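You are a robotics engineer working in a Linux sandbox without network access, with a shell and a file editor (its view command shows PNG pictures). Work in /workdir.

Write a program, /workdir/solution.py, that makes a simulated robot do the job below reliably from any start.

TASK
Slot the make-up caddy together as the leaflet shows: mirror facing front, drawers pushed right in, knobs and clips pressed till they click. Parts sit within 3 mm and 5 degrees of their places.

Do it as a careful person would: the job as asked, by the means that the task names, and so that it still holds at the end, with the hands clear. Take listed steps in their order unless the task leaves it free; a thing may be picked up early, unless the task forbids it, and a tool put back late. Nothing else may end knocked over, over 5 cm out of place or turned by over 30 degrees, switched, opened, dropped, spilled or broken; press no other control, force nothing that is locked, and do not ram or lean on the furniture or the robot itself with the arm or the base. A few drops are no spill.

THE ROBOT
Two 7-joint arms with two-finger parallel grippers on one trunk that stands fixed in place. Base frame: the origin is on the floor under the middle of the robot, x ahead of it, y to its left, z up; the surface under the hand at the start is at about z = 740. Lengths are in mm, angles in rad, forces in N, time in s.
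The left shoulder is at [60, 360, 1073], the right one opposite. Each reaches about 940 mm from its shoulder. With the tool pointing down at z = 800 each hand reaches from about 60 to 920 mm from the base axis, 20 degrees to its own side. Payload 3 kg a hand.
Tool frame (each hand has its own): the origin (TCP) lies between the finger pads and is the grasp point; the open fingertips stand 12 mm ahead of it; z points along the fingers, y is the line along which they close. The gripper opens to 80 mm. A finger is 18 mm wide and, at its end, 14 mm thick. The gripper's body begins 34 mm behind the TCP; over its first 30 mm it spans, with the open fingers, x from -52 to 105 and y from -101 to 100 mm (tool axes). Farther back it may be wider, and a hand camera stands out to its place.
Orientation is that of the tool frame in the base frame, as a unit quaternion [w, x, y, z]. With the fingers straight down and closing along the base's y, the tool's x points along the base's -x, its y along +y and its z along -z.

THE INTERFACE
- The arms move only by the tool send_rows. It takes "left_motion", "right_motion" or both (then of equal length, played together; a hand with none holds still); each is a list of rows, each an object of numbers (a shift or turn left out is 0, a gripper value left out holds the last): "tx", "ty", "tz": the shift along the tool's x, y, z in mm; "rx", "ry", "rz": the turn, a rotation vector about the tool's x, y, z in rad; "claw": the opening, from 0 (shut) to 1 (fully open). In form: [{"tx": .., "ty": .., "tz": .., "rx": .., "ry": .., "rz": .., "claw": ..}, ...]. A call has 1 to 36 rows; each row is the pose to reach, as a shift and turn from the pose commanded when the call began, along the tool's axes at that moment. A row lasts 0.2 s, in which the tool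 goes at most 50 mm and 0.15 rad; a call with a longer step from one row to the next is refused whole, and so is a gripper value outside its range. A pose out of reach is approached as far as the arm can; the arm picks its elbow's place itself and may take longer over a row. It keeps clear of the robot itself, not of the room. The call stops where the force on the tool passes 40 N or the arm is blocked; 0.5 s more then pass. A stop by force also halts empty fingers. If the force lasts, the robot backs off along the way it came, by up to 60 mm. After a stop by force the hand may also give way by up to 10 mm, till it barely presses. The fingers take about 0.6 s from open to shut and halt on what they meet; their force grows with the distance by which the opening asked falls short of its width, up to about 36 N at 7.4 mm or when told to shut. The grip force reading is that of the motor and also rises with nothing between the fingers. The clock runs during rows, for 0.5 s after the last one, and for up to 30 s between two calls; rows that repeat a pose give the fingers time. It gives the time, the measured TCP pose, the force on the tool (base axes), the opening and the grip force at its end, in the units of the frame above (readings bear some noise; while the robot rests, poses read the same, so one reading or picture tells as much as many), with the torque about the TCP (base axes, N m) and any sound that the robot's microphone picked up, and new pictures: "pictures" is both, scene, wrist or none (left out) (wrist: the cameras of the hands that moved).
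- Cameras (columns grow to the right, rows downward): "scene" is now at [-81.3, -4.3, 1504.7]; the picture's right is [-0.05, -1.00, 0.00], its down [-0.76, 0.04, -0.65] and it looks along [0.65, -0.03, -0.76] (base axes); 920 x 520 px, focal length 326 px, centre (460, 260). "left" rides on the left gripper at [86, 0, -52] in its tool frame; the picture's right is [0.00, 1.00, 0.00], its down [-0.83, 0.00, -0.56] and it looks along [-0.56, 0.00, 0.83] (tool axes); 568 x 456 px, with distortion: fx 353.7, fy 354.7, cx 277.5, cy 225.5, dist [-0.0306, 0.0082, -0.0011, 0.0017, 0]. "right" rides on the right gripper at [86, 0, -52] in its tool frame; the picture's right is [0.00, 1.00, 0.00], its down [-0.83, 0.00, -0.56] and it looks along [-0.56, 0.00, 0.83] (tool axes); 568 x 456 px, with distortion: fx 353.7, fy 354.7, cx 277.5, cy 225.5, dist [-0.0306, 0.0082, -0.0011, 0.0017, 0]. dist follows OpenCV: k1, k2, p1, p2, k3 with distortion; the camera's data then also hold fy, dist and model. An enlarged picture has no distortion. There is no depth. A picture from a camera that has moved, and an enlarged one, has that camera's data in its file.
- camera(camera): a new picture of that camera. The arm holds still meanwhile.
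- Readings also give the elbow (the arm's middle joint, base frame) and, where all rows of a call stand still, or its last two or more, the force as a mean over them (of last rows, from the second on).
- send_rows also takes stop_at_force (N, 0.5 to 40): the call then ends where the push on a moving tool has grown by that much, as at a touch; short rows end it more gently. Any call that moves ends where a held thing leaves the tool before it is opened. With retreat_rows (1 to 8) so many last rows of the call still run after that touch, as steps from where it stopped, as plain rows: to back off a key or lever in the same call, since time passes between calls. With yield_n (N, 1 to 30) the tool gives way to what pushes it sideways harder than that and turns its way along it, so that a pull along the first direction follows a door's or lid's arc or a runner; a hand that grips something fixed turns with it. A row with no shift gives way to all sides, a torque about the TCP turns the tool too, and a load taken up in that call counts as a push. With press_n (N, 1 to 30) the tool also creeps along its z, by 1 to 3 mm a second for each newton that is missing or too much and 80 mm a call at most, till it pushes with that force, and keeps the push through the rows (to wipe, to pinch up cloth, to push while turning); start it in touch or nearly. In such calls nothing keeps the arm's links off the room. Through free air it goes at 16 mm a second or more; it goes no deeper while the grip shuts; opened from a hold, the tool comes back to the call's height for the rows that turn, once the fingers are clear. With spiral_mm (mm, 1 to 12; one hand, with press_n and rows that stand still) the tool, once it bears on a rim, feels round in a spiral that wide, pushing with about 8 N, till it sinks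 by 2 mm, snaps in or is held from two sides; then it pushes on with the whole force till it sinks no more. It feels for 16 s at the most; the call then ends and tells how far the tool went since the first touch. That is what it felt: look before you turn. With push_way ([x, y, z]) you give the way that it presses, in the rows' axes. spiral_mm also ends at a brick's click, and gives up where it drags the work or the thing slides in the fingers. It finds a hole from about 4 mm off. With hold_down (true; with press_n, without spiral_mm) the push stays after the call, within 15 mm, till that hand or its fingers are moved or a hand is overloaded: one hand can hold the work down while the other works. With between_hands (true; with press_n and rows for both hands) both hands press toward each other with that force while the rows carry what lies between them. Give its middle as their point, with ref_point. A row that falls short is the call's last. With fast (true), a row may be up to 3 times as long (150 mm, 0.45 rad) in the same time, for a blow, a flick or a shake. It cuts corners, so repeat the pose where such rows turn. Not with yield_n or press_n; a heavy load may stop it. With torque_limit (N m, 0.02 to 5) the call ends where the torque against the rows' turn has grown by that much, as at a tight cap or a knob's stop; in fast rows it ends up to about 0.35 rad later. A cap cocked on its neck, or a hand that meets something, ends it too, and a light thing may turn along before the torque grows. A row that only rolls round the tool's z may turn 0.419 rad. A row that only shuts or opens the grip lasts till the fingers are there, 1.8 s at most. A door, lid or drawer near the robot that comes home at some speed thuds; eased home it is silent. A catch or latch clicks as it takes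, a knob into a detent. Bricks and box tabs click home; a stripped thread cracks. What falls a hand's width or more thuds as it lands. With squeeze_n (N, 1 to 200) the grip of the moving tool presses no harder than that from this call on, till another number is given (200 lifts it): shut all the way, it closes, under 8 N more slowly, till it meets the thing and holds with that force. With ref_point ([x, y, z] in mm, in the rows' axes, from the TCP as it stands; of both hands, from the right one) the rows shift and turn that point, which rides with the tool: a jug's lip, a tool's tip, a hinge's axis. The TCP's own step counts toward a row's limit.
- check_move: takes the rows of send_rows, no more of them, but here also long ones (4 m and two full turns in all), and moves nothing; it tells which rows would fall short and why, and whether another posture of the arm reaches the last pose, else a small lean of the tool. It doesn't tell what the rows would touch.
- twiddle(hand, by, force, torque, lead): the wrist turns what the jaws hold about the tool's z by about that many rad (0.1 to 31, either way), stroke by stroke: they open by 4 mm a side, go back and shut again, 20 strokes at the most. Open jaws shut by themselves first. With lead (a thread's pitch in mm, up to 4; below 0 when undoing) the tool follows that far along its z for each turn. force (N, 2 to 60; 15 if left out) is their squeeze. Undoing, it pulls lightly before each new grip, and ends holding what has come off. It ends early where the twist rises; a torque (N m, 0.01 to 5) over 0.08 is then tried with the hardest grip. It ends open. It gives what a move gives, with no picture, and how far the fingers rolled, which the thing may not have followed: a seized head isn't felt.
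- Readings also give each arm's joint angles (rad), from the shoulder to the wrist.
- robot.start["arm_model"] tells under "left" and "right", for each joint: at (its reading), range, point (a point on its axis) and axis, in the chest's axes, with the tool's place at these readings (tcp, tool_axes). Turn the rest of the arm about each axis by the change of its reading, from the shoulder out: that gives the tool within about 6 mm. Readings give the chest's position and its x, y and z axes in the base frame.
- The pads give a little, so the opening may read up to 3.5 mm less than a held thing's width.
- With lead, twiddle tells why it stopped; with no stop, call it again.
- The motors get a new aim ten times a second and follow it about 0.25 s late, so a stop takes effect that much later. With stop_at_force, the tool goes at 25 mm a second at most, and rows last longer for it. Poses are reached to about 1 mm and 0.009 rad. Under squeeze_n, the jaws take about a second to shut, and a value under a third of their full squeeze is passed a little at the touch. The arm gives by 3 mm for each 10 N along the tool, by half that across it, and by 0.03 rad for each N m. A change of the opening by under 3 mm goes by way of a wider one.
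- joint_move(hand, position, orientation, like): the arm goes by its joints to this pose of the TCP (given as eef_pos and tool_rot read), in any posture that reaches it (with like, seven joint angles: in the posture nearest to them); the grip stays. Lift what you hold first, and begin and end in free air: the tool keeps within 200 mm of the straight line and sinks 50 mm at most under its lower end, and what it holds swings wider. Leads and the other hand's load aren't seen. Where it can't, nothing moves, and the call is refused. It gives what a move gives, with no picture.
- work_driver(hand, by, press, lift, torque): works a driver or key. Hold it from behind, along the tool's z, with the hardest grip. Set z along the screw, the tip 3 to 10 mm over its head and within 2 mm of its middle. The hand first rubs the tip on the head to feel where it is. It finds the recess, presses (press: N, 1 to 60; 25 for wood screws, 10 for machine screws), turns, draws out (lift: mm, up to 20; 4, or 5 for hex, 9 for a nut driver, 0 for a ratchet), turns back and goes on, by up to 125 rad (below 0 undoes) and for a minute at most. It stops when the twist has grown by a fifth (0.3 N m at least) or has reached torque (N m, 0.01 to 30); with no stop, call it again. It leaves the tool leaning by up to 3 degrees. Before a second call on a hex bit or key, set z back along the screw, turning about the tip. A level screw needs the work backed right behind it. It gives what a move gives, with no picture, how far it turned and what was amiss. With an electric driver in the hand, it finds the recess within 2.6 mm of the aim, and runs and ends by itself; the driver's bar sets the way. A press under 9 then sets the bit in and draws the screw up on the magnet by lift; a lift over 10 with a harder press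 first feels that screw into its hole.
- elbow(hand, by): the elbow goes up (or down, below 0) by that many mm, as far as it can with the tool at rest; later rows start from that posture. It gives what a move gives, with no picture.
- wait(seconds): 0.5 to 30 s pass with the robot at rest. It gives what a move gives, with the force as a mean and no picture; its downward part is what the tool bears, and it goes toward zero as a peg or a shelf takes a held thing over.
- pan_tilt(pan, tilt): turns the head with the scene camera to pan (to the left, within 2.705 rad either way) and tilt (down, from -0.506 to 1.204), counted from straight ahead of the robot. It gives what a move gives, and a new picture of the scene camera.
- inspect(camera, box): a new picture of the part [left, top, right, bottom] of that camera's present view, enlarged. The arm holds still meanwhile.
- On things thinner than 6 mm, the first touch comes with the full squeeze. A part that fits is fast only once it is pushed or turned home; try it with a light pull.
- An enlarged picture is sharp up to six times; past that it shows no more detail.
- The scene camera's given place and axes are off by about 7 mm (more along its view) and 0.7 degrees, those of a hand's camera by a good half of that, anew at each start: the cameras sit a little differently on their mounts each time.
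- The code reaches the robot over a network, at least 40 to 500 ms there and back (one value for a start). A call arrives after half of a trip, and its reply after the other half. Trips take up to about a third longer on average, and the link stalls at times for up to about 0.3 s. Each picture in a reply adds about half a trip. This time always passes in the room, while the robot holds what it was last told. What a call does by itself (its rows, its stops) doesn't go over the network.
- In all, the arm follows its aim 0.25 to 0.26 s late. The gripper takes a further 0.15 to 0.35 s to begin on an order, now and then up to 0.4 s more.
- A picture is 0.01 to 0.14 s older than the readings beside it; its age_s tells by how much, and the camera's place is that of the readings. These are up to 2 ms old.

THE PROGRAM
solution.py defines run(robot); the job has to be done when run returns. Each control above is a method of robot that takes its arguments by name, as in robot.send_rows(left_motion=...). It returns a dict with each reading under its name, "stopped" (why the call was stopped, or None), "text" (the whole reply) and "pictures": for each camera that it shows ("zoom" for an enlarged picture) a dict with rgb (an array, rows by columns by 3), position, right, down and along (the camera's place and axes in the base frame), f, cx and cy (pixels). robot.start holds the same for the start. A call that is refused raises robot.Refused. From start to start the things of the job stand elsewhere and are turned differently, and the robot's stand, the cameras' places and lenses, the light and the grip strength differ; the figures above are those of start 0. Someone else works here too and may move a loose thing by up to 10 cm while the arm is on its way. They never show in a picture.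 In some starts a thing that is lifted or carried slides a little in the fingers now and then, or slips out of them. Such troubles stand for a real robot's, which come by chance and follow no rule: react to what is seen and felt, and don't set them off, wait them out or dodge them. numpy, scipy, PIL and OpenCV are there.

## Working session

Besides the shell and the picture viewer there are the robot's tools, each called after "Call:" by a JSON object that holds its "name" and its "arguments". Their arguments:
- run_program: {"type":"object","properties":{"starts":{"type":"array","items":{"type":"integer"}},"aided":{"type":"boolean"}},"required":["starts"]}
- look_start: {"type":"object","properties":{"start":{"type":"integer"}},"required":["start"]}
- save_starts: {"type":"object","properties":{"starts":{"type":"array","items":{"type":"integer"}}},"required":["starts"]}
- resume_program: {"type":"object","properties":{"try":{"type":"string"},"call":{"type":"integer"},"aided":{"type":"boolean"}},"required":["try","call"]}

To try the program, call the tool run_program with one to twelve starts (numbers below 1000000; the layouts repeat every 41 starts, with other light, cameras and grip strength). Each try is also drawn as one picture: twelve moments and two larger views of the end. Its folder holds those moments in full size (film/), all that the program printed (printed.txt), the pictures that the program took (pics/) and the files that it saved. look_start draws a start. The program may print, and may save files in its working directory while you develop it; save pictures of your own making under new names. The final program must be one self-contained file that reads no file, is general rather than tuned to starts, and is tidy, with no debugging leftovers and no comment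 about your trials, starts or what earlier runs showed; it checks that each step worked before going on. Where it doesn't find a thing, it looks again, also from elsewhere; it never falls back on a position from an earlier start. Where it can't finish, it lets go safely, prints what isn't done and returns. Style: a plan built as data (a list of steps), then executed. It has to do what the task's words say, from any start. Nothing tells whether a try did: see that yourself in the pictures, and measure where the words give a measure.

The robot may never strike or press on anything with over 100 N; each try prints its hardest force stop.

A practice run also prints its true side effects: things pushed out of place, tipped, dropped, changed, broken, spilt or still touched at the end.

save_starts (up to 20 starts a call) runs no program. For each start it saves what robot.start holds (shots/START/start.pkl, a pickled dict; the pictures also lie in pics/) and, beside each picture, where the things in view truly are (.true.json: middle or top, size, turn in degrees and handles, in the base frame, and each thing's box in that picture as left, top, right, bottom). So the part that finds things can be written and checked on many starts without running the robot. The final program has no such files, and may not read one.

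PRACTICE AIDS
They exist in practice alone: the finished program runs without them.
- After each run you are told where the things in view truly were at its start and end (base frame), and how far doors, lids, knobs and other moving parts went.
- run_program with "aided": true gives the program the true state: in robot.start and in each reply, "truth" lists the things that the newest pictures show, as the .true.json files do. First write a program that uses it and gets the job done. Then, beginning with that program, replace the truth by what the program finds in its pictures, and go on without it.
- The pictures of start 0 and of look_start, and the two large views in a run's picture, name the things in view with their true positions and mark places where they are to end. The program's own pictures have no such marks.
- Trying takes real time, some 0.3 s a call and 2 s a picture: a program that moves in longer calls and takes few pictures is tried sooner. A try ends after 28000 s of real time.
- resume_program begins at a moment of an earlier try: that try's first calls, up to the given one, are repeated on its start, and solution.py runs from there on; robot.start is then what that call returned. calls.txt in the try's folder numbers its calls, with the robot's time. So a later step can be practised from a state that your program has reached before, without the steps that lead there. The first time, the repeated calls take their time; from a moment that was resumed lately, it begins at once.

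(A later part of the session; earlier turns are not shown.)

```bash
cd /workdir; cat src/30_vision.py src/50_bench.py
```

```text
# ---------------------------------------------------------------------- seeing

# log(red / green) and log(blue / green) of each material
TINTS = {'white': (.04, .03), 'table': (.13, -.32), 'pink': (.40, .06), 'purple': (.16, .34),
         'teal': (-.55, -.10), 'brown': (.40, -.52), 'brass': (.22, -.75)}
DIRECTIONS = 8
VIEW_PLAY = (.25, .25, .25, .04, .04, .04)


class View:
    """An undistorted picture with its camera's pose (x right, y down, z ahead)."""

    def __init__(self, picture, pose, screens=(), cast=(0, 0)):
        self.pose, self.screens = pose, screens
        self.focal, self.centre = picture['f'], np.array([picture['cx'], picture['cy']])
        self.rgb = picture['rgb']
        self.image = cv2.GaussianBlur(self.rgb.astype(np.float32), (0, 0), .9)
        self.size = np.array(self.image.shape[1::-1])
        logs = np.log(self.image + 2)
        self.tint = logs[..., [0, 2]] - logs[..., [1]] - np.float32(cast)
        self.material = np.argmin([((self.tint - np.float32(t)) ** 2).sum(-1) for t in TINTS.values()], 0)
        self.edge_maps = {}

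    def project(self, points):
        """Pixels and depths of points in the room."""
        local = place(inv(self.pose), points)
        depth = np.maximum(local[..., 2], 1.)
        return local[..., :2] / depth[..., None] * self.focal + self.centre, depth

    def holds(self, pixels, border=4):
        return ((pixels >= border) & (pixels < self.size - border)).all(-1)

    def look_up(self, image, pixels, *layer):
        cell = np.clip(pixels + .5, 0, self.size - 1).astype(int)
        return image[(*layer, cell[..., 1], cell[..., 0])]

    def on_level(self, pixels, z):
        """Where the rays through the pixels meet the level z."""
        flat = (np.asarray(pixels, float) - self.centre) / self.focal
        rays = np.concatenate([flat, np.ones_like(flat[..., :1])], -1) @ self.pose[:3, :3].T
        return self.pose[:3, 3] + rays * (z - self.pose[2, 3]) / np.minimum(rays[..., 2:], -1e-3)

    def mask(self, colour):
        glint = (self.image[..., :2].min(-1) > 235) & (colour == 'brass')
        return (self.material == list(TINTS).index(colour)) & (self.image.max(-1) > 22) | glint

    def edge_map(self, colour):
        """For each direction, how many pixels it is to the next such edge beside that colour."""
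        if colour not in self.edge_maps:
            logs = np.log(self.image + 25)
            dx, dy = (np.int16(cv2.Sobel(logs, cv2.CV_32F, *d) * 250) for d in ((1, 0), (0, 1)))
            edges = (cv2.Canny(dx, dy, 22, 45, L2gradient=True) > 0) & (
                cv2.dilate(np.uint8(self.mask(colour)), np.ones((7, 7))) > 0)
            dx, dy = np.float32(dx), np.float32(dy)
            across = np.arctan2(2 * (dx * dy).sum(-1), (dx * dx - dy * dy).sum(-1)) / (2 * np.pi) * DIRECTIONS
            off = [abs((across - k + DIRECTIONS / 2) % DIRECTIONS - DIRECTIONS / 2) for k in range(DIRECTIONS)]
            self.edge_maps[colour] = np.stack([
                cv2.distanceTransform(np.uint8(~(edges & (o < 1))), cv2.DIST_L2, 3) for o in off])
        return self.edge_maps[colour]

    def across(self, points, directions):
        """Pixels, depths, and the normals in the picture, of edge samples."""
        pixels, depth = self.project(points)
        along = unit(self.project(points + directions * .1)[0] - pixels)
        return pixels, depth, along[:, ::-1] * [-1, 1]

    def nearest_edge(self, pixels, normals, reach):
        """How far along its normal each pixel's likeliest edge is, and how clear it is (0 to 1)."""
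        steps = np.arange(-np.ceil(reach) - 1.5, np.ceil(reach) + 1.6, .5)
        profile = 0
        for aside in (-1.5, 0, 1.5):
            at = np.float32((pixels + aside * normals[:, ::-1] * [1, -1])[:, None] + steps[:, None] * normals[:, None])
            profile = profile + cv2.remap(self.image, at, None, cv2.INTER_CUBIC, borderMode=cv2.BORDER_REPLICATE) / 3
        slope = np.linalg.norm(profile[:, 2:] - profile[:, :-2], axis=2)
        slope /= .02 * profile.mean((1, 2))[:, None] + 1.2
        before, here, after, steps = slope[:, :-2], slope[:, 1:-1], slope[:, 2:], steps[2:-2]
        clear = here ** 2 / (here ** 2 + 1) * ((here >= before) & (here >= after) & (here > .5))
        best = (np.arange(len(pixels)), (clear * here ** .25 * np.exp(-(steps / reach) ** 2)).argmax(1))
        bend = np.minimum(before[best] - 2 * here[best] + after[best], -1e-6)
        return steps[best[1]] + .25 * np.clip((before[best] - after[best]) / bend, -2, 2), clear[best]

    def unhidden(self, points, scene):
        seen = self.holds(self.project(points)[0])
        return seen & ~hidden_from(self.pose[:3, 3], points, [*scene, *self.screens], seen)

    def edges_of(self, bodies, scene):
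        """Places and directions of the bodies' edges that the picture should show."""
        found = []
        for body in bodies:
            table, pose = body.shape.edges, body.pose
            sight = unit(place(inv(pose), self.pose[:3, 3]) - table[:, :3])
            least, most = np.sort([(table[:, k:k + 3] * sight).sum(1) for k in (6, 9)], 0)
            shown = np.where(table[:, 12] > 0, most > .18, (most > 0) & (least <= 0))
            shown &= ((least > 0) | (table[:, 13] == 0)) & (abs((table[:, 3:6] * sight).sum(1)) < .95)
            found.append(np.c_[place(pose, table[shown, :3]), table[shown, 3:6] @ pose[:3, :3].T])
        found = np.vstack(found)
        found = found[self.unhidden(found[:, :3], scene)]
        return found[:, :3], found[:, 3:]

    def skin_of(self, bodies, scene):
        """Points on the bodies that the picture should show, and the number of each one's material."""
        points = [body.points for body in bodies]
        kinds = np.repeat([list(TINTS).index(body.shape.colour) for body in bodies], [len(p) for p in points])
        seen = self.unhidden(np.vstack(points), scene)
        return np.vstack(points)[seen], kinds[seen]


def hidden_from(eye, points, bodies, asked=True):
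    hidden = np.zeros(len(points), bool)
    for body in bodies:
        rest, back = np.flatnonzero(asked & ~hidden), inv(body.pose)
        if len(rest):
            hidden[rest] = body.shape.screening(place(back, points[rest]), place(back, eye)) > 0
    return hidden


class Guess:
    """Bodies that move as one with the first, and how far off (mm, degrees) they may be along an anchor's axes."""

    def __init__(self, bodies, spread, anchor=None):
        self.bodies, self.spread = bodies, np.array(spread, float)
        self.anchor = frame(*bodies[0].middle) if anchor is None else anchor
        self.first = [body.pose for body in bodies]
        self.step, self.support, self.seen = np.zeros(6), 0., 0

    def motion(self, step):
        return self.anchor @ twist(step) @ inv(self.anchor)

    def settle_at(self, step):
        self.step = step
        for body, pose in zip(self.bodies, self.first):
            body.pose = self.motion(step) @ pose


def search(guess, views, scene, tries=600, rounds=6):
    """Moves a guess to where edges and colours match best within its spread, and returns that match."""
    clues = []
    for view in views:
        points, directions = (thinned(part, 220) for part in view.edges_of(guess.bodies, scene))
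        if len(points) > 5:
            normals = view.across(points, directions)[2]
            kinds = np.round(np.arctan2(normals[:, 1], normals[:, 0]) / np.pi * DIRECTIONS).astype(int) % DIRECTIONS
            skin, materials = (thinned(part, 80) for part in view.skin_of(guess.bodies, scene))
            maps = [view.edge_map(colour) for colour in {body.shape.colour for body in guess.bodies}]
            clues.append((view, points, kinds, np.bincount(kinds)[kinds] ** -.5, np.min(maps, 0), skin, materials))
    if not clues:
        return 0.

    def match(steps, tolerance):
        motions, total = guess.motion(steps) @ inv(guess.motion(guess.step)), 0
        for view, points, kinds, weights, edge_map, skin, materials in clues:
            pixels, depth = view.project(place(motions, points))
            off = view.look_up(edge_map, pixels, kinds) / np.maximum(tolerance * view.focal / depth, 1.2)
            total = total + np.where(view.holds(pixels), 1 / (1 + off ** 2), .3) @ weights / weights.sum()
            if len(skin):
                total += .4 * (view.look_up(view.material, view.project(place(motions, skin))[0]) == materials).mean(1)
        return total / len(clues) - .004 * ((steps / guess.spread) ** 2).sum(1)

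    dice = np.random.default_rng(0)
    best, spread = guess.step[None], guess.spread
    tolerance = max(.35 * spread[:3].max(), .6)
    for _ in range(rounds):
        steps = np.vstack([best, best[dice.integers(len(best), size=tries)] + dice.normal(size=(tries, 6)) * spread])
        scores = match(steps, tolerance)
        best = steps[np.argsort(-scores)[:tries // 30]]
        spread, tolerance = spread * .55, max(tolerance * .6, .4)
    guess.settle_at(best[0])
    return scores.max()


def refine(guesses, views, scene):
    """Fits the guesses to the edges in all views at once; each view may be a little off as well."""
    spreads = np.array([guess.spread for guess in guesses] + [VIEW_PLAY] * len(views))
    state = np.array([guess.step for guess in guesses] + [np.zeros(6)] * len(views))
    first = [view.pose for view in views]

    def pull(gradient, points, pose):
        turn = np.cross(points - pose[:3, 3], gradient) * np.radians(1)
        return np.c_[gradient @ pose[:3, :3], turn @ pose[:3, :3]]

    for reach in (4, 3, 2, 1.5):
        rows = []
        for (v, view), (g, guess) in itertools.product(enumerate(views), enumerate(guesses)):
            points, directions = view.edges_of(guess.bodies, scene)
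            if not len(points):
                continue
            pixels, depth, normals = view.across(points, directions)
            offset, clear = view.nearest_edge(pixels, normals, reach)
            slant = ((pixels - view.centre) * normals).sum(1)
            gradient = np.c_[normals * view.focal, -slant] @ view.pose[:3, :3].T / depth[:, None]
            jacobian = np.zeros((len(points), *state.shape))
            jacobian[:, g] = pull(gradient, points, guess.anchor @ frame(*guess.step[:3]))
            jacobian[:, len(guesses) + v] = -pull(gradient, points, view.pose)
            noise = np.hypot(.4, .15 * view.focal / depth)
            rows.append((jacobian.reshape(len(points), -1) / noise[:, None], offset / noise, clear,
                         np.full(len(points), g)))
        if not rows:
            break
        jacobian, offset, clear, owner = (np.concatenate(part) for part in zip(*rows))
        change, prior = np.zeros(state.size), spreads.ravel() ** -2.
        for slack in (reach, reach / 2, 1, 1):
            weight = .5 * clear / (1 + ((offset - jacobian @ change) / max(slack, 1)) ** 2)
            change = np.linalg.solve((jacobian.T * weight) @ jacobian + np.diag(prior),
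                                     jacobian.T @ (weight * offset) - prior * state.ravel())
        state += change.reshape(state.shape)
        agrees = (clear > .3) & (abs(offset - jacobian @ change) < 2)
        for g, guess in enumerate(guesses):
            guess.settle_at(state[g])
            guess.seen = int((owner == g).sum())
            guess.support = agrees[owner == g].sum() / max(guess.seen, 8)
        for view, pose, step in zip(views, first, state[len(guesses):]):
            view.pose = pose @ twist(step)
    for view, pose in zip(views, first):
        view.pose = pose


def fit(guesses, views, scene):
    for guess in guesses:
        search(guess, views, scene)
    refine(guesses, views, scene)
    return min(guess.support for guess in guesses)


def track(bodies, spread, widening, views, scene, anchor=None):
    """Fits bodies right where they should be, or farther off if they clearly suit the pictures better there."""
    fits = []
    for factor, bonus in ((None, .12), (1, .08), (widening, 0)):
        guess = Guess(bodies, spread * (1 if factor is None else np.array(factor)), anchor)
        (refine if factor is None else fit)([guess], views, scene)
        fits.append((guess.support + bonus, guess, guess.step))
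        guess.settle_at(np.zeros(6))
        if guess.support > .78:
            break
    _, guess, step = max(fits, key=lambda result: result[0])
    guess.settle_at(step)
    return guess.support


def colour_match(view, bodies, poses):
    """How well the picture's colours suit the bodies, with the first of them at each of the poses."""
    points = thinned(place(inv(bodies[0].pose), np.vstack([body.points for body in bodies])), 240)
    kinds = thinned(np.concatenate([[list(TINTS).index(b.shape.colour)] * len(b.points) for b in bodies]), 240)
    scores = []
    for some in np.array_split(poses, len(poses) // 2000 + 1):
        pixels = view.project(place(some, points))[0]
        scores.append(((view.look_up(view.material, pixels) == kinds) & view.holds(pixels, 0)).mean(1))
    return np.concatenate(scores)


def mark_contrast(view, body, scene):
    """How much the picture changes across the edges at which the body's mark should be; None if they don't show."""
    mark = body.shape.mark
    inward = np.cross(mark[:, 6:9], mark[:, 3:6])
    points = place(body.pose, mark[:, None, :3] + np.linspace(-1, 3, 9)[:, None] * inward[:, None])
    shown = view.unhidden(points[:, 0], scene)
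    if shown.mean() < .6 or unit(view.pose[:3, 3] - points[0, 0]) @ body.pose[:3, :3] @ mark[0, 6:9] < .3:
        return None
    profiles = np.log(view.look_up(view.image, view.project(points[shown])[0]) + 10)
    return np.percentile(np.ptp(profiles, axis=1).max(1), 60)


def way_round(body, views, scene):
    """How much the views speak for the body's pose and against the flipped one; a face in a view counts up to 1."""
    local, score = body.local, 0.
    for sign, body.local in ((-1, local @ body.shape.flip), (1, local)):
        contrasts = [mark_contrast(view, body, scene) for view in views]
        score += sign * sum(min(c / body.shape.contrast - 1, 1) for c in contrasts if c is not None)
    return score


def pixels_to(mask):
    return cv2.distanceTransform(np.uint8(~mask), cv2.DIST_L2, 3)


class Clue:
    """What a view tells of where a thing of some colour is, given the things that are known.
    Pixels of that colour which no known thing explains are called fresh."""

    def __init__(self, view, colour, known, level):
        self.view, self.level, eye = view, level, view.pose[:3, 3]
        grid = np.stack(np.meshgrid(*[np.arange(1, size + 1, 3) for size in view.size]), -1)
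        far = view.on_level(grid.reshape(-1, 2), level)
        before, alike = np.zeros(len(far)), np.zeros(len(far), np.uint8)
        for body in [*known, *view.screens]:
            found = body.shape.screening(place(inv(body.pose), far), place(inv(body.pose), eye))
            alike[found > before] = body.shape.colour in (colour, None)
            before = np.maximum(before, found)
< truncated lines 290-372 >
...ore(poses, tolerance))[:40]]
        seeds += [(pose, freedom) for pose in poses]
    poses, freedom = map(np.array, zip(*seeds))
    for shrink in .72 ** np.arange(9):
        steps = dice.normal(size=(len(poses), 24, 6)) * freedom[:, None] * np.repeat([tolerance, 14], 3) * shrink
        steps *= np.linspace(0, 1.5, 24)[:, None]
        children = twist(steps.reshape(-1, 6)).reshape(-1, 24, 4, 4)
        children[..., :3, :3] = children[..., :3, :3] @ poses[:, None, :3, :3]
        children[..., :3, 3] += poses[:, None, :3, 3]
        scores = score(children.reshape(-1, 4, 4), max(tolerance * shrink, tolerance / 5)).reshape(-1, 24)
        order = np.argsort(-scores.max(1))[:max(int(.8 * len(poses)), 40)]
        poses, freedom = children[order, scores.argmax(1)[order]], freedom[order]

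    finds, tried = [], []
    hints = [] if hint is None else [(hint, tumbled)]
    for pose, free in [*hints, *zip(poses @ centred, freedom)]:
        if len(tried) == 10 or any(np.array_equal(free, kind) and np.all(np.less(gap(pose, other), (tolerance, 15)))
                                   for other, kind in tried):
            continue
        tried.append((pose, free))
        body.pose = pose
        guess = Guess(group, np.repeat([tolerance / 3, 2.5], 3) * np.maximum(free, .02 if len(views) > 1 else .15))
        search(guess, views, others + group, tries=240, rounds=4)
        refine([guess], views, others + group)
        shown, coloured, fresh, explained = np.sum([clue.tally(body) for clue in clues], 0)
        sunk = max(-room_for(shape.skin, body.pose[None], others, 1)[0], level - body.points[:, 2].min())
        quality = (guess.support * min(coloured / max(shown, .3) + .1, 1) * min((explained + .03) / (fresh + .03) + .1, 1)
                   - free[2] * (.07 + .03 * max(sunk - 1.5, 0)))
        finds.append((quality * (guess.support * guess.seen) ** .4, quality, body.pose))
    body.local = before
    return max(finds, key=lambda find: find[0])[1:]


# ---------------------------------------------------------------------- the bench

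TABLE_LEVEL = 740.
DOWN = frame(ry=180)        # the tool pointing down and closing along y


class Bench:
    """Everything that is known about the room, and the moves and looks that need that knowledge."""

    def __init__(self, robot, jobs):
        self.robot, self.jobs = robot, {job.part: job for job in jobs}
        self.left, self.right = Hand('left', robot), Hand('right', robot)
        self.hands = self.right.other, self.left.other = self.left, self.right
        self.head, self.racks = None, None
        self.things, self.surroundings = {}, []

    def __getitem__(self, name):
        return self.things[name]

    @property
    def scene(self):
        """The things whose places are known."""
        return [body for body in self.things.values() if body.known]

    def riders(self, body):
        """The body and all that rides on it."""
        return [body] + [rider for rider in self.things.values() if rider.parent is body]

    def imagined(self, poses):
        """The bench as it would be with the named things at these poses; None takes a thing away."""
        other = copy.copy(self)
        other.things = {**self.things, **{name: Body(name, self[name].shape, pose) for name, pose in poses.items()}}
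        return other

    # ------------------------------------------------------------------ moving

    def obstacles(self, hand, ignore=()):
        return [Body(body.name, CUP_BERTH, body.pose) if body.shape is CUP and not body.parent else body
                for body in self.scene + self.surroundings if body is not hand.load and body not in ignore]

    def free_way(self, hand, goal, posture):
        """Postures from over the hand to over the goal, with a free swing of the joints from each to the next."""
        obstacles = self.obstacles(hand) + hand.other.bodies()

        def passable(poses, joints):
            (postures,), (awkward,) = hand.arm.follow(poses[None], joints[None])
            space = hand.clearance(poses, postures, obstacles, 12)
            least = min(space[poses[:, 2, 3].argmin()], 10) - 2
            return postures, np.isfinite(awkward) & (space > (least if joints is hand.joints else max(least, -3)))

        def leads_to_goal(postures, free):
            return free.all() and abs(postures[-1] - posture).max() < .3

        def rise(pose, joints, level):
            if pose[2, 3] < level - 15:
                poses = np.array([pose, *between(pose, raised(pose, level - pose[2, 3]), 25)])
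                postures, free = passable(poses, joints)
                for last in range(np.argmin([*free[1:], False]), 0, -1):
                    if pose is not goal or leads_to_goal(*passable(poses[last::-1], postures[last])):
                        return poses[last], postures[last]
            return pose, joints

        def swings(first, last, least, wanted):
            joints = np.linspace(first, last, int(abs(last - first).max() / .07) + 8)
            space = hand.clearance(hand.arm.forward(joints)[0], joints, obstacles, 40)
            ramp = 2. * np.arange(len(joints)) - 1
            needed = np.clip(np.minimum(space[0] + ramp, space[-1] + ramp[::-1]), least, wanted)
            return np.all(space > (needed if least else np.minimum(needed, space[0] + ramp)))

        ends = []
        for level in (0, *np.arange(160, 480, 45) + TABLE_LEVEL):
            ends.append((rise(hand.pose, hand.joints, level), rise(goal, posture, level)))
            if swings(ends[-1][0][1], ends[-1][1][1], 17, 35):
                return ends[-1]
        detours = hand.arm.solve([frame(x, hand.side * y, TABLE_LEVEL + 380) @ DOWN
                                  for x in (500, 350) for y in (200, 380)])[0]
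        detours[:, 6] = (hand.joints[6] + posture[6]) / 2
        detours = [(), *zip(zip(hand.arm.forward(detours)[0], detours))]
        for margins, detour, (first, last) in itertools.product(((17, 26), (0, 12)), detours, ends[::-2]):
            stops = first, *detour, last
            if all(swings(a[1], b[1], *margins) for a, b in zip(stops, stops[1:])):
                return stops
        return None

    def travel(self, hand, goal):
        """Takes the hand to the goal through free air; an idle other hand makes way."""
        other = hand.other
        joints, awkward = hand.arm.solve(goal)
        if np.isinf(awkward[0]):
            raise NoWay(f'a place is out of the {hand.name} hand\'s reach')
        crowded = hand.clearance(goal[None], joints, other.bodies(), 70)[0] < 70
        way = None if crowded and not other.busy else self.free_way(hand, goal, joints[0])
        if not way and not other.busy:
            with hand.reserved():
                self.park(other)
            way = self.free_way(hand, goal, joints[0])
        if not way:
            raise NoWay(f'there is no free way for the {hand.name} hand')
        (top, _), *stops = way
        if top is hand.pose or hand.line(top):
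            for pose, posture in stops:
                hand.swing(pose, posture)
            if pose is goal or hand.line(goal):
                return
        raise Trouble(f'the {hand.name} hand met something on its way')

    @staticmethod
    def parking(hand):
        return frame(340, hand.side * 390, TABLE_LEVEL + 400) @ DOWN

    def parked(self, hand):
        return gap(hand.pose, self.parking(hand))[0] < 20

    def park(self, hand):
        if not self.parked(hand):
            self.travel(hand, self.parking(hand))

    # ------------------------------------------------------------------ looking

    def vantage(self, hand, points, headings=range(-180, 180, 20), slopes=(56, 40), distances=(270,),
                avoid=(), screens=(), merit=lambda eye: 0):
        """The tool pose from which the hand's camera sees the points best, or None."""
        middle, points = points.mean(0), thinned(points, 150)
        eyes = []
        for turn, slope, distance in itertools.product(headings, slopes, distances):
            way = frame(ry=slope, rz=turn)
            eyes.append(aim(middle - distance * way[:3, 0], way[:3, 0], way[:3, 2]))
        poses = np.array(eyes) @ inv(hand.camera.mount)
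        joints, awkward = hand.arm.solve(poses)
        obstacles = self.obstacles(hand) + list(avoid)
        screens = [body for body in self.scene if body.parent not in self.hands] + list(screens)
        ranked = []
        for k in np.flatnonzero(np.isfinite(awkward)):
            shown = 1 - hidden_from(eyes[k][:3, 3], points, screens).mean()
            effort = .04 * awkward[k] + .03 * abs(joints[k] - hand.joints).max()
            ranked.append((shown * (1 + merit(eyes[k][:3, 3])) - effort, k))
        for _, k in sorted(ranked, reverse=True):
            if hand.clearance(poses[k:k + 1], joints[k:k + 1], obstacles, 40, FULL_OPENING)[0] > 32 and (
                    not hand.other.busy or self.free_way(hand, poses[k], joints[k])):
                return poses[k]
        return None

    def look(self, hand, points, margin=15., **wishes):
        """Goes to a good vantage and returns a picture of the points, or None if there is no vantage."""
        pose = self.vantage(hand, points, **wishes)
        if pose is None:
            return None
        try:
            self.travel(hand, pose)
        except NoWay:
            return None
        if not hand.load:
            hand.spread(FULL_OPENING)
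        return hand.picture(padded(points, margin))

    def look_with_either(self, points, margin=15., **wishes):
        """Like look, with whichever hand is free and nearest."""
        middle = points.mean(0)
        hands = sorted(self.hands, key=lambda hand: (bool(hand.load), np.linalg.norm(hand.arm.points[0] - middle)))
        views = (self.look(hand, points, margin, **wishes) for hand in hands if not hand.busy)
        return next(filter(None, views), None)

    def look_round(self, points, margin, distance):
        """Pictures of the points from three sides that differ as much as they can."""
        middle, views = points.mean(0), []

        def unlike(eye):
            return 3 * min([1] + [np.linalg.norm(unit(eye - middle) - unit(view.pose[:3, 3] - middle)) for view in views])

        for _ in range(3):
            view = self.look_with_either(points, margin, headings=range(-180, 180, 30), slopes=(56, 40, 75),
                                         distances=(distance,), merit=unlike)
            views += [view] if view else []
        return views

    def head_picture(self, points):
        return self.head.picture(np.eye(4), points, self.left.bodies() + self.right.bodies())

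    # ------------------------------------------------------------------ finding

    def work_area(self, points):
        local = place(inv(self.racks), points)[..., :2]
        return ((local > np.array(WORK_AREA)[:, 0]) & (local < np.array(WORK_AREA)[:, 1])).all(-1)

    def sweep(self, spot, radius):
        """Pictures of patches of the table, with each patch's middle and radius; the first are round the spot."""
        def patch(centre, half):
            return centre + half * np.array([(x, y, 0) for x in (-1, 0, 1) for y in (-1, 0, 1)])

        spot = np.r_[spot[:2], self.racks[2, 3]]
        centres = place(self.racks, [(x, y, 0) for x in (-100, -280, -460) for y in range(-380, 420, 195)])
        centres = [spot, *sorted(centres, key=lambda centre: np.linalg.norm(centre - spot))]
        for count, centre in enumerate(centres):
            if count < 2:
                for hand in self.hands:
                    if not hand.busy:
                        self.park(hand)
                middle, reach = (place(self.racks, (-250, 0, 0)), 520) if count else (spot, radius)
                yield [self.head_picture(patch(middle, reach))], middle, reach
            yield self.look_round(patch(centre, 70), 90, 370), centre, 160

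    def seek(self, body, views, spot, radius, hint=None):
        group = self.riders(body)
        others = [thing for thing in self.scene + self.surroundings[1:] if thing not in group]
        spot = np.r_[spot[:2], self.racks[2, 3]]
        return seek(group, views, others, spot, radius, self.work_area, hint) if views else (0., None)

    def examine(self, body, pose):
        """Looks at a find from near by and from several sides, and keeps it if those pictures bear it out."""
        size = body.shape.size
        for _ in range(2):
            body.pose = pose
            before = body.middle
            views = self.look_round(body.points, 25 + size / 6, 230 + size / 2)
            body.lose()
            quality, pose = self.seek(body, views, before, 20 + size / 4, pose)
            if quality < .25:
                return
            if quality > .45 and np.linalg.norm(place(pose, body.shape.middle) - before) < 25 + size / 6:
                body.pose = pose
                return self.orient(body, views) if len(self.riders(body)) == 1 else None

    def orient(self, body, views=(), sure=.6):
        """Where a body's outline is the same two ways round, its mark tells which way it is.
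        Its faces are looked at one by one until the pictures are that sure."""
        mark, ways = body.shape.mark, [body.pose, body.pose @ body.shape.flip]
        if mark is None:
            body.pose = max(ways, key=lambda pose: pose[2, 2])
            return
        ways.sort(key=lambda pose: pose[:3, :3] @ mark[0, 6:9] @ (.3, 0, -1))
        body.pose = ways[0]
        score = way_round(body, views, self.scene)
        for sign, (pose, flipped) in ((1, ways), (-1, ways[::-1])):
            if abs(score) < sure:
                body.pose = pose
                points, normal = place(pose, mark[:, :3] + mark[:, 6:9]), pose[:3, :3] @ mark[0, 6:9]
                view = self.look_with_either(points, body.shape.size / 2, merit=lambda eye: unit(eye - points[0]) @ normal)
                body.pose = flipped
                if view and fit([Guess([body], (6, 6, 2, .3, .3, 1.5))], [view], self.scene) > .4:
                    score -= sign * way_round(body, [view], self.scene)
        body.pose = ways[int(score < 0)]

    def locate(self, bodies, spot, radius=200., closely=True):
        """Finds the bodies, wherever on the table they are and however they lie."""
        for body in bodies:
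            body.lose()
        for views, centre, reach in self.sweep(spot, radius):
            for body in bodies:
                if body.local is None:
                    quality, pose = self.seek(body, views, centre, reach)
                    if closely and quality > .15:
                        self.examine(body, pose)
                    elif quality > .45:
                        body.pose = pose
                        self.orient(body)
            if all(body.local is not None for body in bodies):
                return
        raise Lasting('not found: ' + ', '.join(body.name for body in bodies if body.local is None))
```

```bash
cd /workdir; cat src/60_survey.py src/70_take.py src/72_regrasp.py
```

```text
# ---------------------------------------------------------------------- getting to know the bench

LARGE_THINGS = {'base': BASE, 'lower drawer': DRAWER, 'upper drawer': DRAWER, 'cup': CUP,
                'shelf': SHELF, 'window board': WINDOW_BOARD}
SMALL_THINGS = {'left clip': CLIP, 'right clip': CLIP, 'lower knob': KNOB, 'upper knob': KNOB}


def racked(bench):
    """The racks and the parts that stand in them."""
    return [body for name, *_ in RACKS for body in bench.riders(bench[name])]


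def set_racks(bench, pose):
    bench.racks = pose
    for name, _, local, _ in RACKS:
        bench[name].pose = pose @ local
    bench.surroundings = [Body(name, Shape(None, [solid], step=0), pose) for name, solid in SURROUNDINGS]


def find_racks(bench):
    """Slides the racks' colours over the whole table, then fits their edges."""
    for hand in bench.hands:
        hand.line(raised(hand.pose, max(TABLE_LEVEL + 330 - hand.pose[2, 3], 1)))
        bench.park(hand)
    for name, shape, _, parts in RACKS:
        bench.things[name] = Body(name, shape)
        bench.things.update({part: Body(part, form, pose, bench[name]) for part, form, pose in parts})
    grid = twist([(x, y, TABLE_LEVEL, 0, 0, turn) for x in range(550, 1050, 10) for y in range(-400, 300, 10)
                  for turn in (-12, -6, 0, 6, 12)])
    group = racked(bench)
    for pan in (0, -.4, .4):
        picture = bench.robot.pan_tilt(pan=pan, tilt=.85)['pictures']['scene']
        bench.head = Camera('scene', bench.robot, picture, np.eye(4))
        set_racks(bench, grid[0])
        view = View(picture, bench.head.mount)
        set_racks(bench, grid[colour_match(view, group, grid @ RACKS[0][2]).argmax()])
        view = bench.head_picture(padded(np.vstack([body.points for body in group]), 25))
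        guess = Guess(group, (8, 8, 5, .5, .5, 2))
        if fit([guess], [view], group) > .45:
            seen = guess.motion(guess.step) @ bench.racks
            set_racks(bench, levelled(seen, TABLE_LEVEL))
            bench.head.mount = bench.racks @ inv(seen) @ bench.head.mount
            bench.head.balance(bench.head_picture(bench['left post wall'].points), bench['left post wall'], group)
            return
    raise Trouble('the racks with the parts were not found')


def sight_base(bench, hand):
    """The base as the hand's camera sees it from several sides: tool poses and the base in the camera's frame."""
    base, sightings = bench['base'], []
    ahead = np.degrees(np.arctan2(*(base.middle - hand.arm.points[0])[1::-1]))
    for turn, slope in ((0, 56), (-70, 45), (-35, 80), (70, 45), (35, 70), (0, 36)):
        view = bench.look(hand, base.points, headings=[ahead + turn * f for f in (1, .75, .5)],
                          slopes=(slope,), distances=(260, 320))
        if view and fit([Guess([base], (7, 7, 4, .5, .5, 1.5))], [view], bench.scene) > .55:
            if not sightings:
                hand.camera.balance(view, base, bench.scene)
            sightings.append((hand.pose, inv(view.pose) @ base.pose))
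        elif view:
            bench.locate([base], base.middle, 280, closely=False)
            sightings = []
    return sightings


def calibrate(bench):
    """Finds how the cameras really sit on the hands: every view of the base must put it in the same place."""
    base, hands = bench['base'], bench.hands
    corners = np.array([(x, y, 0) for x in (-90, 90) for y in (-50, 50)])
    for _ in range(3):
        sightings = [sight_base(bench, hand) for hand in hands]
        start = levelled(base.pose, TABLE_LEVEL + 12)

        def misfit(steps):
            *mounts, shift = twist(steps.reshape(3, 6))
            off = [place(tool @ hand.camera.mount @ mount @ seen, corners) - place(start @ shift, corners)
                   for hand, mount, some in zip(hands, mounts, sightings) for tool, seen in some]
            return np.r_[np.ravel(off) / .4, steps / np.r_[4, 4, 5, .6, .6, .6, 4, 4, 5, .6, .6, .6, 50, 50, 3, .03, .03, 20]]

        result = least_squares(misfit, np.zeros(18))
        if min(map(len, sightings)) >= 4 and np.std(result.fun[:-18]) * .4 < .6:
            for hand, step in zip(hands, result.x.reshape(3, 6)):
                hand.camera.mount = hand.camera.mount @ twist(step)
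            base.pose = start @ twist(result.x[12:])
            return
    raise Trouble('the hand cameras could not be calibrated')


def survey(bench):
    """Finds every thing, and brings the three cameras into agreement."""
    find_racks(bench)
    bench.things.update({name: Body(name, shape) for name, shape in {**LARGE_THINGS, **SMALL_THINGS}.items()})
    bench.locate([bench['base']], place(bench.racks, (-280, 0, 0)), 300, closely=False)
    calibrate(bench)
    group = racked(bench)
    views = [bench.look(hand, np.vstack([body.points for body in bench.riders(bench[name])]), distances=(330,))
             for hand, name in ((bench.right, 'back rack'), (bench.left, 'wall rack'))]
    guess = Guess(group, (10, 10, 1, .05, .05, 1))
    if not all(views) or fit([guess], views, bench.scene) < .5:
        raise Trouble('the racks were not seen from near by')
    seen = guess.motion(guess.step) @ bench.racks
    bench.head.mount = seen @ inv(bench.racks) @ bench.head.mount
    set_racks(bench, levelled(seen, bench['base'].pose[2, 3] - 12))
    bench.orient(bench['mirror'])
    bench.locate([bench[name] for name in LARGE_THINGS if name != 'base'], place(bench.racks, (-200, 0, 0)), 400)
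    bench.locate([bench[name] for name in SMALL_THINGS], place(bench.racks, (-130, 0, 0)), 170)


# ---------------------------------------------------------------------- taking a part

SMALL = 50          # the size that knobs and clips stay under
AWKWARD = -7        # a grasp of less merit is worth the trouble of moving the thing first
FINGER_MARGIN, HAND_MARGIN = 3, 15      # kept between the fingers of the two hands, and between their other parts


@dataclass
class Grasp:
    pose: np.ndarray        # of the tool, in the part's frame
    width: float
    opening: float          # of the fingers as they come and go
    cost: float
    turn: float             # about the part's z; the part is the same when turned by that
    lean: float             # how far a board tips in its rack as the fingers shut
    leeway: float = 2.      # how far off the width may be
    sidle: float = 0.       # how far the open fingers go along the tool's x at the end of their way

    def seat(self, part):
        """The part's pose as this grasp takes it."""
        foot = part.shape.low[2] + 8
        return part.pose @ frame(z=foot, rx=self.lean) @ frame(z=-foot, rz=self.turn)


def grips(spots, tilts, width=5., yaw=0., back=0., spare=12., turns=(0,), leans=(0,), cost=0.):
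    """Grasps from above at the spots, closing along the part's y turned by yaw, tilted about that line and drawn
    back along the fingers. Earlier spots and tilts are preferred."""
    return [Grasp(backed(frame(*spot, ry=tilt, rz=yaw) @ frame(ry=180, rz=spin), back),
                  width, width + spare + 2.5 * abs(lean), cost + .15 * (i + j) + .3 * abs(lean), turn, lean)
            for (i, spot), (j, tilt), spin, turn, lean
            in itertools.product(enumerate(spots), enumerate(tilts), (0, 180), turns, leans)]


def touches(spots, tilts, yaw=0.):
    """Like grips, but with the shut fingers' tips on the spots."""
    return grips(spots, tilts, width=0, yaw=yaw, back=TIP, spare=0)


def best_grasp(bench, hand, part, grasps, later, along=()):
    """The merit of the grasp that leaves most room and suits the arm best, and that grasp.
    It has to suit the part's later poses too; along are the bodies that move along to there."""
    if not grasps:
        return -np.inf, None
    taking = np.array([[backed(g.seat(part) @ g.pose, d) for d in (70, 25, 0)] for g in grasps])
    using = np.array([[pose @ g.pose for pose in later] + [backed(later[-1] @ g.pose, d) for d in (30, 70)] for g in grasps])
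    poses = np.concatenate([taking, using], 1)
    legs = [poses] if np.allclose(later[0], part.pose) else [taking, using]
    joints, awkward = (np.concatenate(results, 1) for results in zip(*map(hand.arm.follow, legs)))
    bounds = -np.array([g.cost for g in grasps]) - .8 * awkward.max(1)
    holder = hand.other.bodies() if part.parent is hand.other else []
    stages = (slice(0, 3), bench.obstacles(hand, [part]) + holder), (slice(3, None), bench.obstacles(hand, [part, *along]))
    best = -np.inf, None
    for k in np.argsort(-bounds):
        if bounds[k] <= best[0]:
            break
        room = 5
        for stage, obstacles in stages:
            if room > .7:
                room = min(room, *hand.clearance(poses[k, stage], joints[k, stage], obstacles, 5, grasps[k].opening))
        if room > .7:
            best = max(best, (bounds[k] - (5 - room) ** 2 / 3, grasps[k]), key=lambda rated: rated[0])
    return best


def recheck(bench, part, views):
    """Fits a part that is about to be gripped to new pictures, and tells whether it is still there."""
    if part.parent in bench.hands:
        guess = Guess([part], in_hand_spread(part) + [.5, .5, .5, .2, .2, .2], part.parent.pose)
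    elif part.parent:
        fit([Guess(bench.riders(part.parent), (2, 2, .7, .1, .1, .3))], views, bench.scene)
        part.parent.pose = levelled(part.parent.pose, part.parent.pose[2, 3])
        guess = Guess([part], (1, .6, .4, 1, .3, .4), part.pose)
    else:
        guess = Guess([part], (3, 3, .3, .1, .1, 3))
    return fit([guess], views, bench.scene) > .5


def in_hand_spread(part):
    """How a part may be off between the pads, along the tool's axes."""
    return np.array([1, .3, 1, .4, .5, .4] if part.shape.size < SMALL else [2, .3, 2, .4, 2, .4])


def square_up(hand):
    """Takes the load to lie flat between the pads."""
    off = untwist(hand.load.local @ hand.grasp.pose) * [1, 0, 1, 0, 1, 0]
    hand.load.local = twist(off) @ inv(hand.grasp.pose)


def close_on(hand, part, grasp):
    """Takes the open fingers in and shuts them. Tells whether they hold the part; if not, they are drawn back."""
    goal = grasp.seat(part) @ grasp.pose
    alongside = goal @ frame(x=-grasp.sidle)
    hand.spread(grasp.opening)
    hand.line(backed(alongside, 22), pace=12)
    if hand.line(alongside, pace=4, stop_at_force=6):
        hand.trim(goal, 1.4)
        levels = part.points[:, 2]
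        if not part.parent and np.ptp(levels) < 11 and 0 < place(goal, FINGER.skin)[:, 2].min() - levels.min() < 3:
            hand.line(raised(goal, -2.3), pace=1, stop_at_force=2)      # a flat part needs all the depth there is
    else:
        hand.line(backed(hand.pose, .7), pace=2)
    shut = gap(hand.pose, goal)[0] < 3.5 and (hand.spread(0) or hand.spread(0))
    if shut and abs(hand.opening + .5 - grasp.width) < grasp.leeway:
        part.parent, part.local, part.clicked = hand, inv(hand.pose) @ grasp.seat(part), False
        hand.load, hand.working_on, hand.grasp = part, part, grasp
        square_up(hand)
        return True
    hand.spread(grasp.opening)
    hand.line(backed(goal, 60), pace=8)
    return False


def grip(bench, hand, part, grasps, later, along=()):
    """Grips the part in a way that also suits its later poses."""
    for attempt in range(6):
        grasp = best_grasp(bench, hand, part, grasps, later, along)[1]
        if not grasp:
            raise NoWay(f'there is no room to grip the {part.name}')
        before = part.middle
        try:
            bench.travel(hand, backed(grasp.seat(part) @ grasp.pose, 70))
        except NoWay:
            grasps = [other for other in grasps if other is not grasp]
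            continue
        hand.spread(max(grasp.opening, 50))
        cameras = [hand] + [hand.other] * (part.parent is hand.other)
        if not recheck(bench, part, [camera.picture(padded(part.points, 15)) for camera in cameras]):
            if part.parent is hand.other:
                break
            bench.locate([part], part.middle)
        elif np.linalg.norm(part.middle - before) < 6:
            if close_on(hand, part, grasp):
                return
            grasps = [replace(g, cost=g.cost + 3 * np.allclose(g.pose[:3, 3], grasp.pose[:3, 3])) for g in grasps]
            if attempt and not part.parent:
                bench.locate([part], part.middle)
    raise Trouble(f'the {part.name} could not be gripped')


def way_out(bench, hand):
    """The direction in which the load gets clear: upward, unless something is in the way there. Also tells if it is."""
    obstacles, part = bench.obstacles(hand), hand.load

    def jammed(points):
        return np.any([body.shape.nearness(place(inv(body.pose), points), 1) < -1.2 for body in obstacles], 0)

    ways = unit([part.pose[:3, 2] if hand.grasp.lean else (0, 0, 1)]
                + [(x, y, z) for z in (1, 0) for x in (-1, 0, 1) for y in (-1, 0, 1) if x or y])
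    points = part.points[~jammed(part.points)]
    jams = [jammed((points + way * np.arange(5, 45, 5)[:, None, None]).reshape(-1, 3)).mean() for way in ways]
    best = np.argmin(jams + .004 * (np.arange(len(ways)) > 0))
    return ways[best], best > 0


def take(bench, hand, part, grasps, later):
    """Grips the part and lifts it clear."""
    holder = part.parent
    grip(bench, hand, part, grasps, later)
    for _ in range(5):
        way, sideways = way_out(bench, hand)
        if not hand.line(shifted(hand.aimed, 28 * way), pace=4, stop_at_force=12):
            hand.ease()
            let_go(hand, holder)
            raise Trouble(f'the {part.name} is stuck')
        if not sideways:
            return


def let_go(hand, onto):
    """Leaves the load to a body or to the table, and draws the hand back."""
    part, hand.load = hand.load, None
    part.ride_on(onto)
    hand.spread(hand.grasp.opening)
    hand.line(backed(hand.aimed, 25), pace=5)
    hand.line(backed(hand.aimed, 45))


# ---------------------------------------------------------------------- changing the grip on a part

@lru_cache
def all_grasps(shape):
    """Grasps from all round, between faces that lie across one of the shape's axes."""
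    found = []
    for closing, tilt in itertools.product((frame(), frame(rz=90), frame(rx=90)), range(0, 360, 15)):
        axes = closing @ frame(ry=tilt)
        skin = place(inv(axes), shape.skin)
        skin = skin[np.argsort(skin[:, 1])]
        spots = spaced([skin[:, 0].min() - 8], [skin[:, 0].max() + 8], min(shape.size / 8, 8))[:, 0]
        for x, depth in itertools.product(spots, (4, 9, 16)):
            strip = skin[abs(skin[:, 0] - x) < 11]
            tip = strip[:, 2].min() + depth
            strip = strip[strip[:, 2] < tip + 1]
            for piece in np.split(strip, np.flatnonzero(np.diff(strip[:, 1]) > 22) + 1):
                low, high = piece[[0, -1], 1]
                touched = piece[(abs(piece[:, 0] - x) < 8) & (piece[:, 2] < tip - .5)]
                one, other = (touched[abs(touched[:, 1] - side) < .5, ::2] for side in (low, high))
                facing = one[(np.linalg.norm(one[:, None] - other, axis=2) < 2.2).any(1)]
                if 3 < high - low < 75 and len(facing) > 3 and np.ptp(facing, axis=0).min() > 1.9:
                    pose = axes @ frame(x, (low + high) / 2, tip - 12)
                    cost = (15 / (2 + np.linalg.norm(np.ptp(facing, axis=0))) + (high - low > 68)
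                            + np.linalg.norm(pose[:3, 3] - shape.middle) / 120)
                    found += [Grasp(pose @ frame(rz=spin), high - low, min(high - low + 12, FULL_OPENING), cost, 0, 0, 2.5)
                              for spin in (0, 180)]
    room = room_for(thinned(shape.skin, 300), inv(np.array([g.pose for g in found])),
                    [Body('hand', PALM_WITH_CAMERA, np.eye(4))], 5)
    return [grasp for grasp, space in zip(found, room) if space > 4]


def notch_grasps(width=76.):
    """Grasps for the back board where it lies flat and is too wide for the fingers: the edge of one pad
    catches in the mouth of a notch, and the other pad bears on the board's end."""
    mouth = frame(53.4, ry=-20)
    return [Grasp(mouth @ aim((width / 2, 10.5 * face, -5), (0, -face, 0), (spin, 0, 0)), width, FULL_OPENING,
                  cost=8, turn=turn, lean=0, leeway=3, sidle=-4 * face * spin)
            for face, spin, turn in itertools.product((1, -1), (1, -1), (0, 180))]


def corner_grasps(width=71.5):
    """Grasps for a side wall where it lies flat: one pad bears on its tab, the other on a corner of its top."""
    return [Grasp(aim((x, 10.5 * face, width / 2 - 7.5), (0, -face, 0), (0, 0, spin)), width, FULL_OPENING,
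                  cost=3, turn=0, lean=0, leeway=3)
            for x, face, spin in itertools.product((-8, -11), (1, -1), (1, -1))]


def hand_room(grasps, pose, obstacles, within, back=0., shut=False):
    """For each grasp of a thing at that pose, how near the fingers come to the obstacles, and how near the palm."""
    tools = np.array([backed(pose @ frame(rz=grasp.turn) @ grasp.pose, back) for grasp in grasps])
    fingers = tools[:, None] @ np.array([finger_poses(grasp.width if shut else grasp.opening) for grasp in grasps])
    return (room_for(thinned(FINGER.skin, 150), fingers.reshape(-1, 4, 4), obstacles, within).reshape(-1, 2).min(1),
            room_for(thinned(PALM_WITH_CAMERA.skin, 300), tools, obstacles, within))


def cheapest(grasps, most):
    """Some of the grasps, spread over all of them but mostly cheap ones."""
    order = np.argsort([grasp.cost for grasp in grasps] + np.random.default_rng(0).gumbel(size=len(grasps)) / 2)
    return [grasps[k] for k in order[:most]]


def roomy(grasps, pose, obstacles):
    """Those grasps of a thing at that pose that come from above and leave the hand clear of the obstacles."""
    grasps = [grasp for grasp in grasps if (pose @ grasp.pose)[2, 2] < -.2]
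    room = np.min(hand_room(grasps, pose, obstacles, 2), 0) if grasps else []
    return [grasp for grasp, space in zip(grasps, room) if space > .7]


def beside(held, grasps):
    """Those of the grasps by which one hand can come and go while the other does so by held; tight ones cost more."""
    if not grasps:
        return []
    tool = frame(rz=held.turn) @ held.pose
    palm = [Body('hand', PALM_WITH_CAMERA, tool)]
    fingers = [Body('finger', FINGER, backed(tool, back) @ finger)
               for opening, back in ((held.width, 0), (held.opening, 0), (held.opening, 25)) for finger in finger_poses(opening)]
    room = np.min(hand_room(grasps, np.eye(4), palm, 45), 0) - HAND_MARGIN
    for back, shut in ((0, True), (0, False), (25, False)):
        fingers_room, palm_room = hand_room(grasps, np.eye(4), fingers, 45, back, shut)
        room = np.min([room, fingers_room - FINGER_MARGIN, palm_room - HAND_MARGIN], 0)
    return [replace(grasp, cost=grasp.cost + 3 * np.exp(-space / 8)) for grasp, space in zip(grasps, room) if space > 0]


def leaving_free(grasps, wanted):
    """Those of the grasps that leave one of the wanted grasps free for the other hand."""
    found = {}
    for other in cheapest(wanted, 6):
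        found = {**{id(grasp.pose): grasp for grasp in beside(other, grasps)}, **found}
    return list(found.values())


def meeting(bench, giver, grasps, later):
    """A pose for the giver in which the other hand can take its load over, and the grasp for that; or None."""
    taker, part, count = giver.other, giver.load, 4000
    dice = np.random.default_rng(int(giver.reply['clock']))
    picks = dice.integers(len(grasps), size=count)
    spots = dice.uniform((380, -220, TABLE_LEVEL + 170), (620, 220, TABLE_LEVEL + 450), (count, 3))
    poses = twist(np.c_[spots, Rotation.random(count, random_state=dice).as_rotvec(degrees=True)]) @ frame(*-part.shape.middle)
    giving, taking = poses @ inv(part.local), poses @ np.array([frame(rz=g.turn) @ g.pose for g in grasps])[picks]
    costs = np.array([grasp.cost for grasp in grasps])[picks] + spots[:, 2] / 150
    inward = sum(tools[:, :3, 2] @ (.3, -.6 * hand.side, -.7) for hand, tools in ((giver, giving), (taker, taking)))
    some = np.argsort(costs / 8 - inward)[:400]
    postures, awkward = giver.arm.solve(giving[some])
    starts = backed(taking[some], 70)
    joints, awkward_too = taker.arm.solve(starts)
    cramped = taker.clearance(starts, joints, bench.obstacles(taker, [part]), 40) < 35
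    costs = np.where(cramped, np.inf, costs[some] + awkward + awkward_too)
    failures = np.zeros(len(grasps))
    for k in np.argsort(costs)[:np.isfinite(costs).sum()]:
        pose, pick = giving[some[k]], picks[some[k]]
        away = np.array([[pose, backed(pose, 70)]])
        (joints,), (awkward,) = giver.arm.follow(away, postures[k:k + 1])
        if failures[pick] > max(2, 25 / len(grasps)) or failures.sum() > 50 or np.isinf(awkward[1]) or (
                giver.clearance(away[0], joints, bench.obstacles(giver), 40).min() < 30):
            continue
        with giver.pretending(pose, postures[k]):
            start = backed(taking[some[k]], 70)
            if best_grasp(bench, taker, part, [grasps[pick]], later or [part.pose])[0] > AWKWARD * 2 and (
                    bench.free_way(taker, start, taker.arm.solve(start)[0][0])):
                return pose, grasps[pick]
        failures[pick] += 1
    return None


def hand_over(bench, job):
    """Passes a part to the other hand, which takes it as its job wants or else so that the first hand can.
    Tells whether there was a way to."""
    part = bench[job.part]
    giver, taker = part.parent, part.parent.other
    held = replace(giver.grasp, pose=inv(part.local), turn=0)
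    wanted = [grasp for grasp in job.grasps if not grasp.lean]

    def choices():
        if taker.name in job.hands:
            yield beside(held, wanted), job.path(bench['base'].pose)
        free = beside(held, cheapest(all_grasps(part.shape), 600))
        yield leaving_free(free, wanted) if giver.name in job.hands else free, None

    bench.park(taker)
    for grasps, later in choices():
        found = grasps and meeting(bench, giver, grasps, later)
        if found:
            bench.travel(giver, found[0])
            with giver.reserved():
                grip(bench, taker, part, [found[1]], later or [part.pose])
            let_go(giver, taker)
            return True
    return False


def handles(bench, part):
    """Grasps that have room as a part lies."""
    grasps = all_grasps(part.shape) + {BACK_BOARD: notch_grasps, SIDE_WALL: corner_grasps}.get(part.shape, list)()
    return roomy(grasps, part.pose, bench.obstacles(bench.left, [part]))


def pick_up(bench, job):
    """Takes a part that lies awkwardly by any grasp, best by one that leaves the job's grasps free for the other hand.
    Tells whether there was such a grasp."""
    part = bench[job.part]
    grasps = cheapest(handles(bench, part), 200)
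    handy = leaving_free(grasps, [grasp for grasp in job.grasps if not grasp.lean])
    choices = [(hand, grasps, 0) for hand in bench.hands] + [
        (hand, handy, 4) for hand in bench.hands if hand.other.name in job.hands]
    ratings = [best_grasp(bench, hand, part, grasps, [part.pose])[0] + bonus for hand, grasps, bonus in choices]
    if np.isinf(max(ratings)):
        return False
    hand, grasps, _ = choices[np.argmax(ratings)]
    take(bench, hand, part, grasps, [part.pose])
    return True
```

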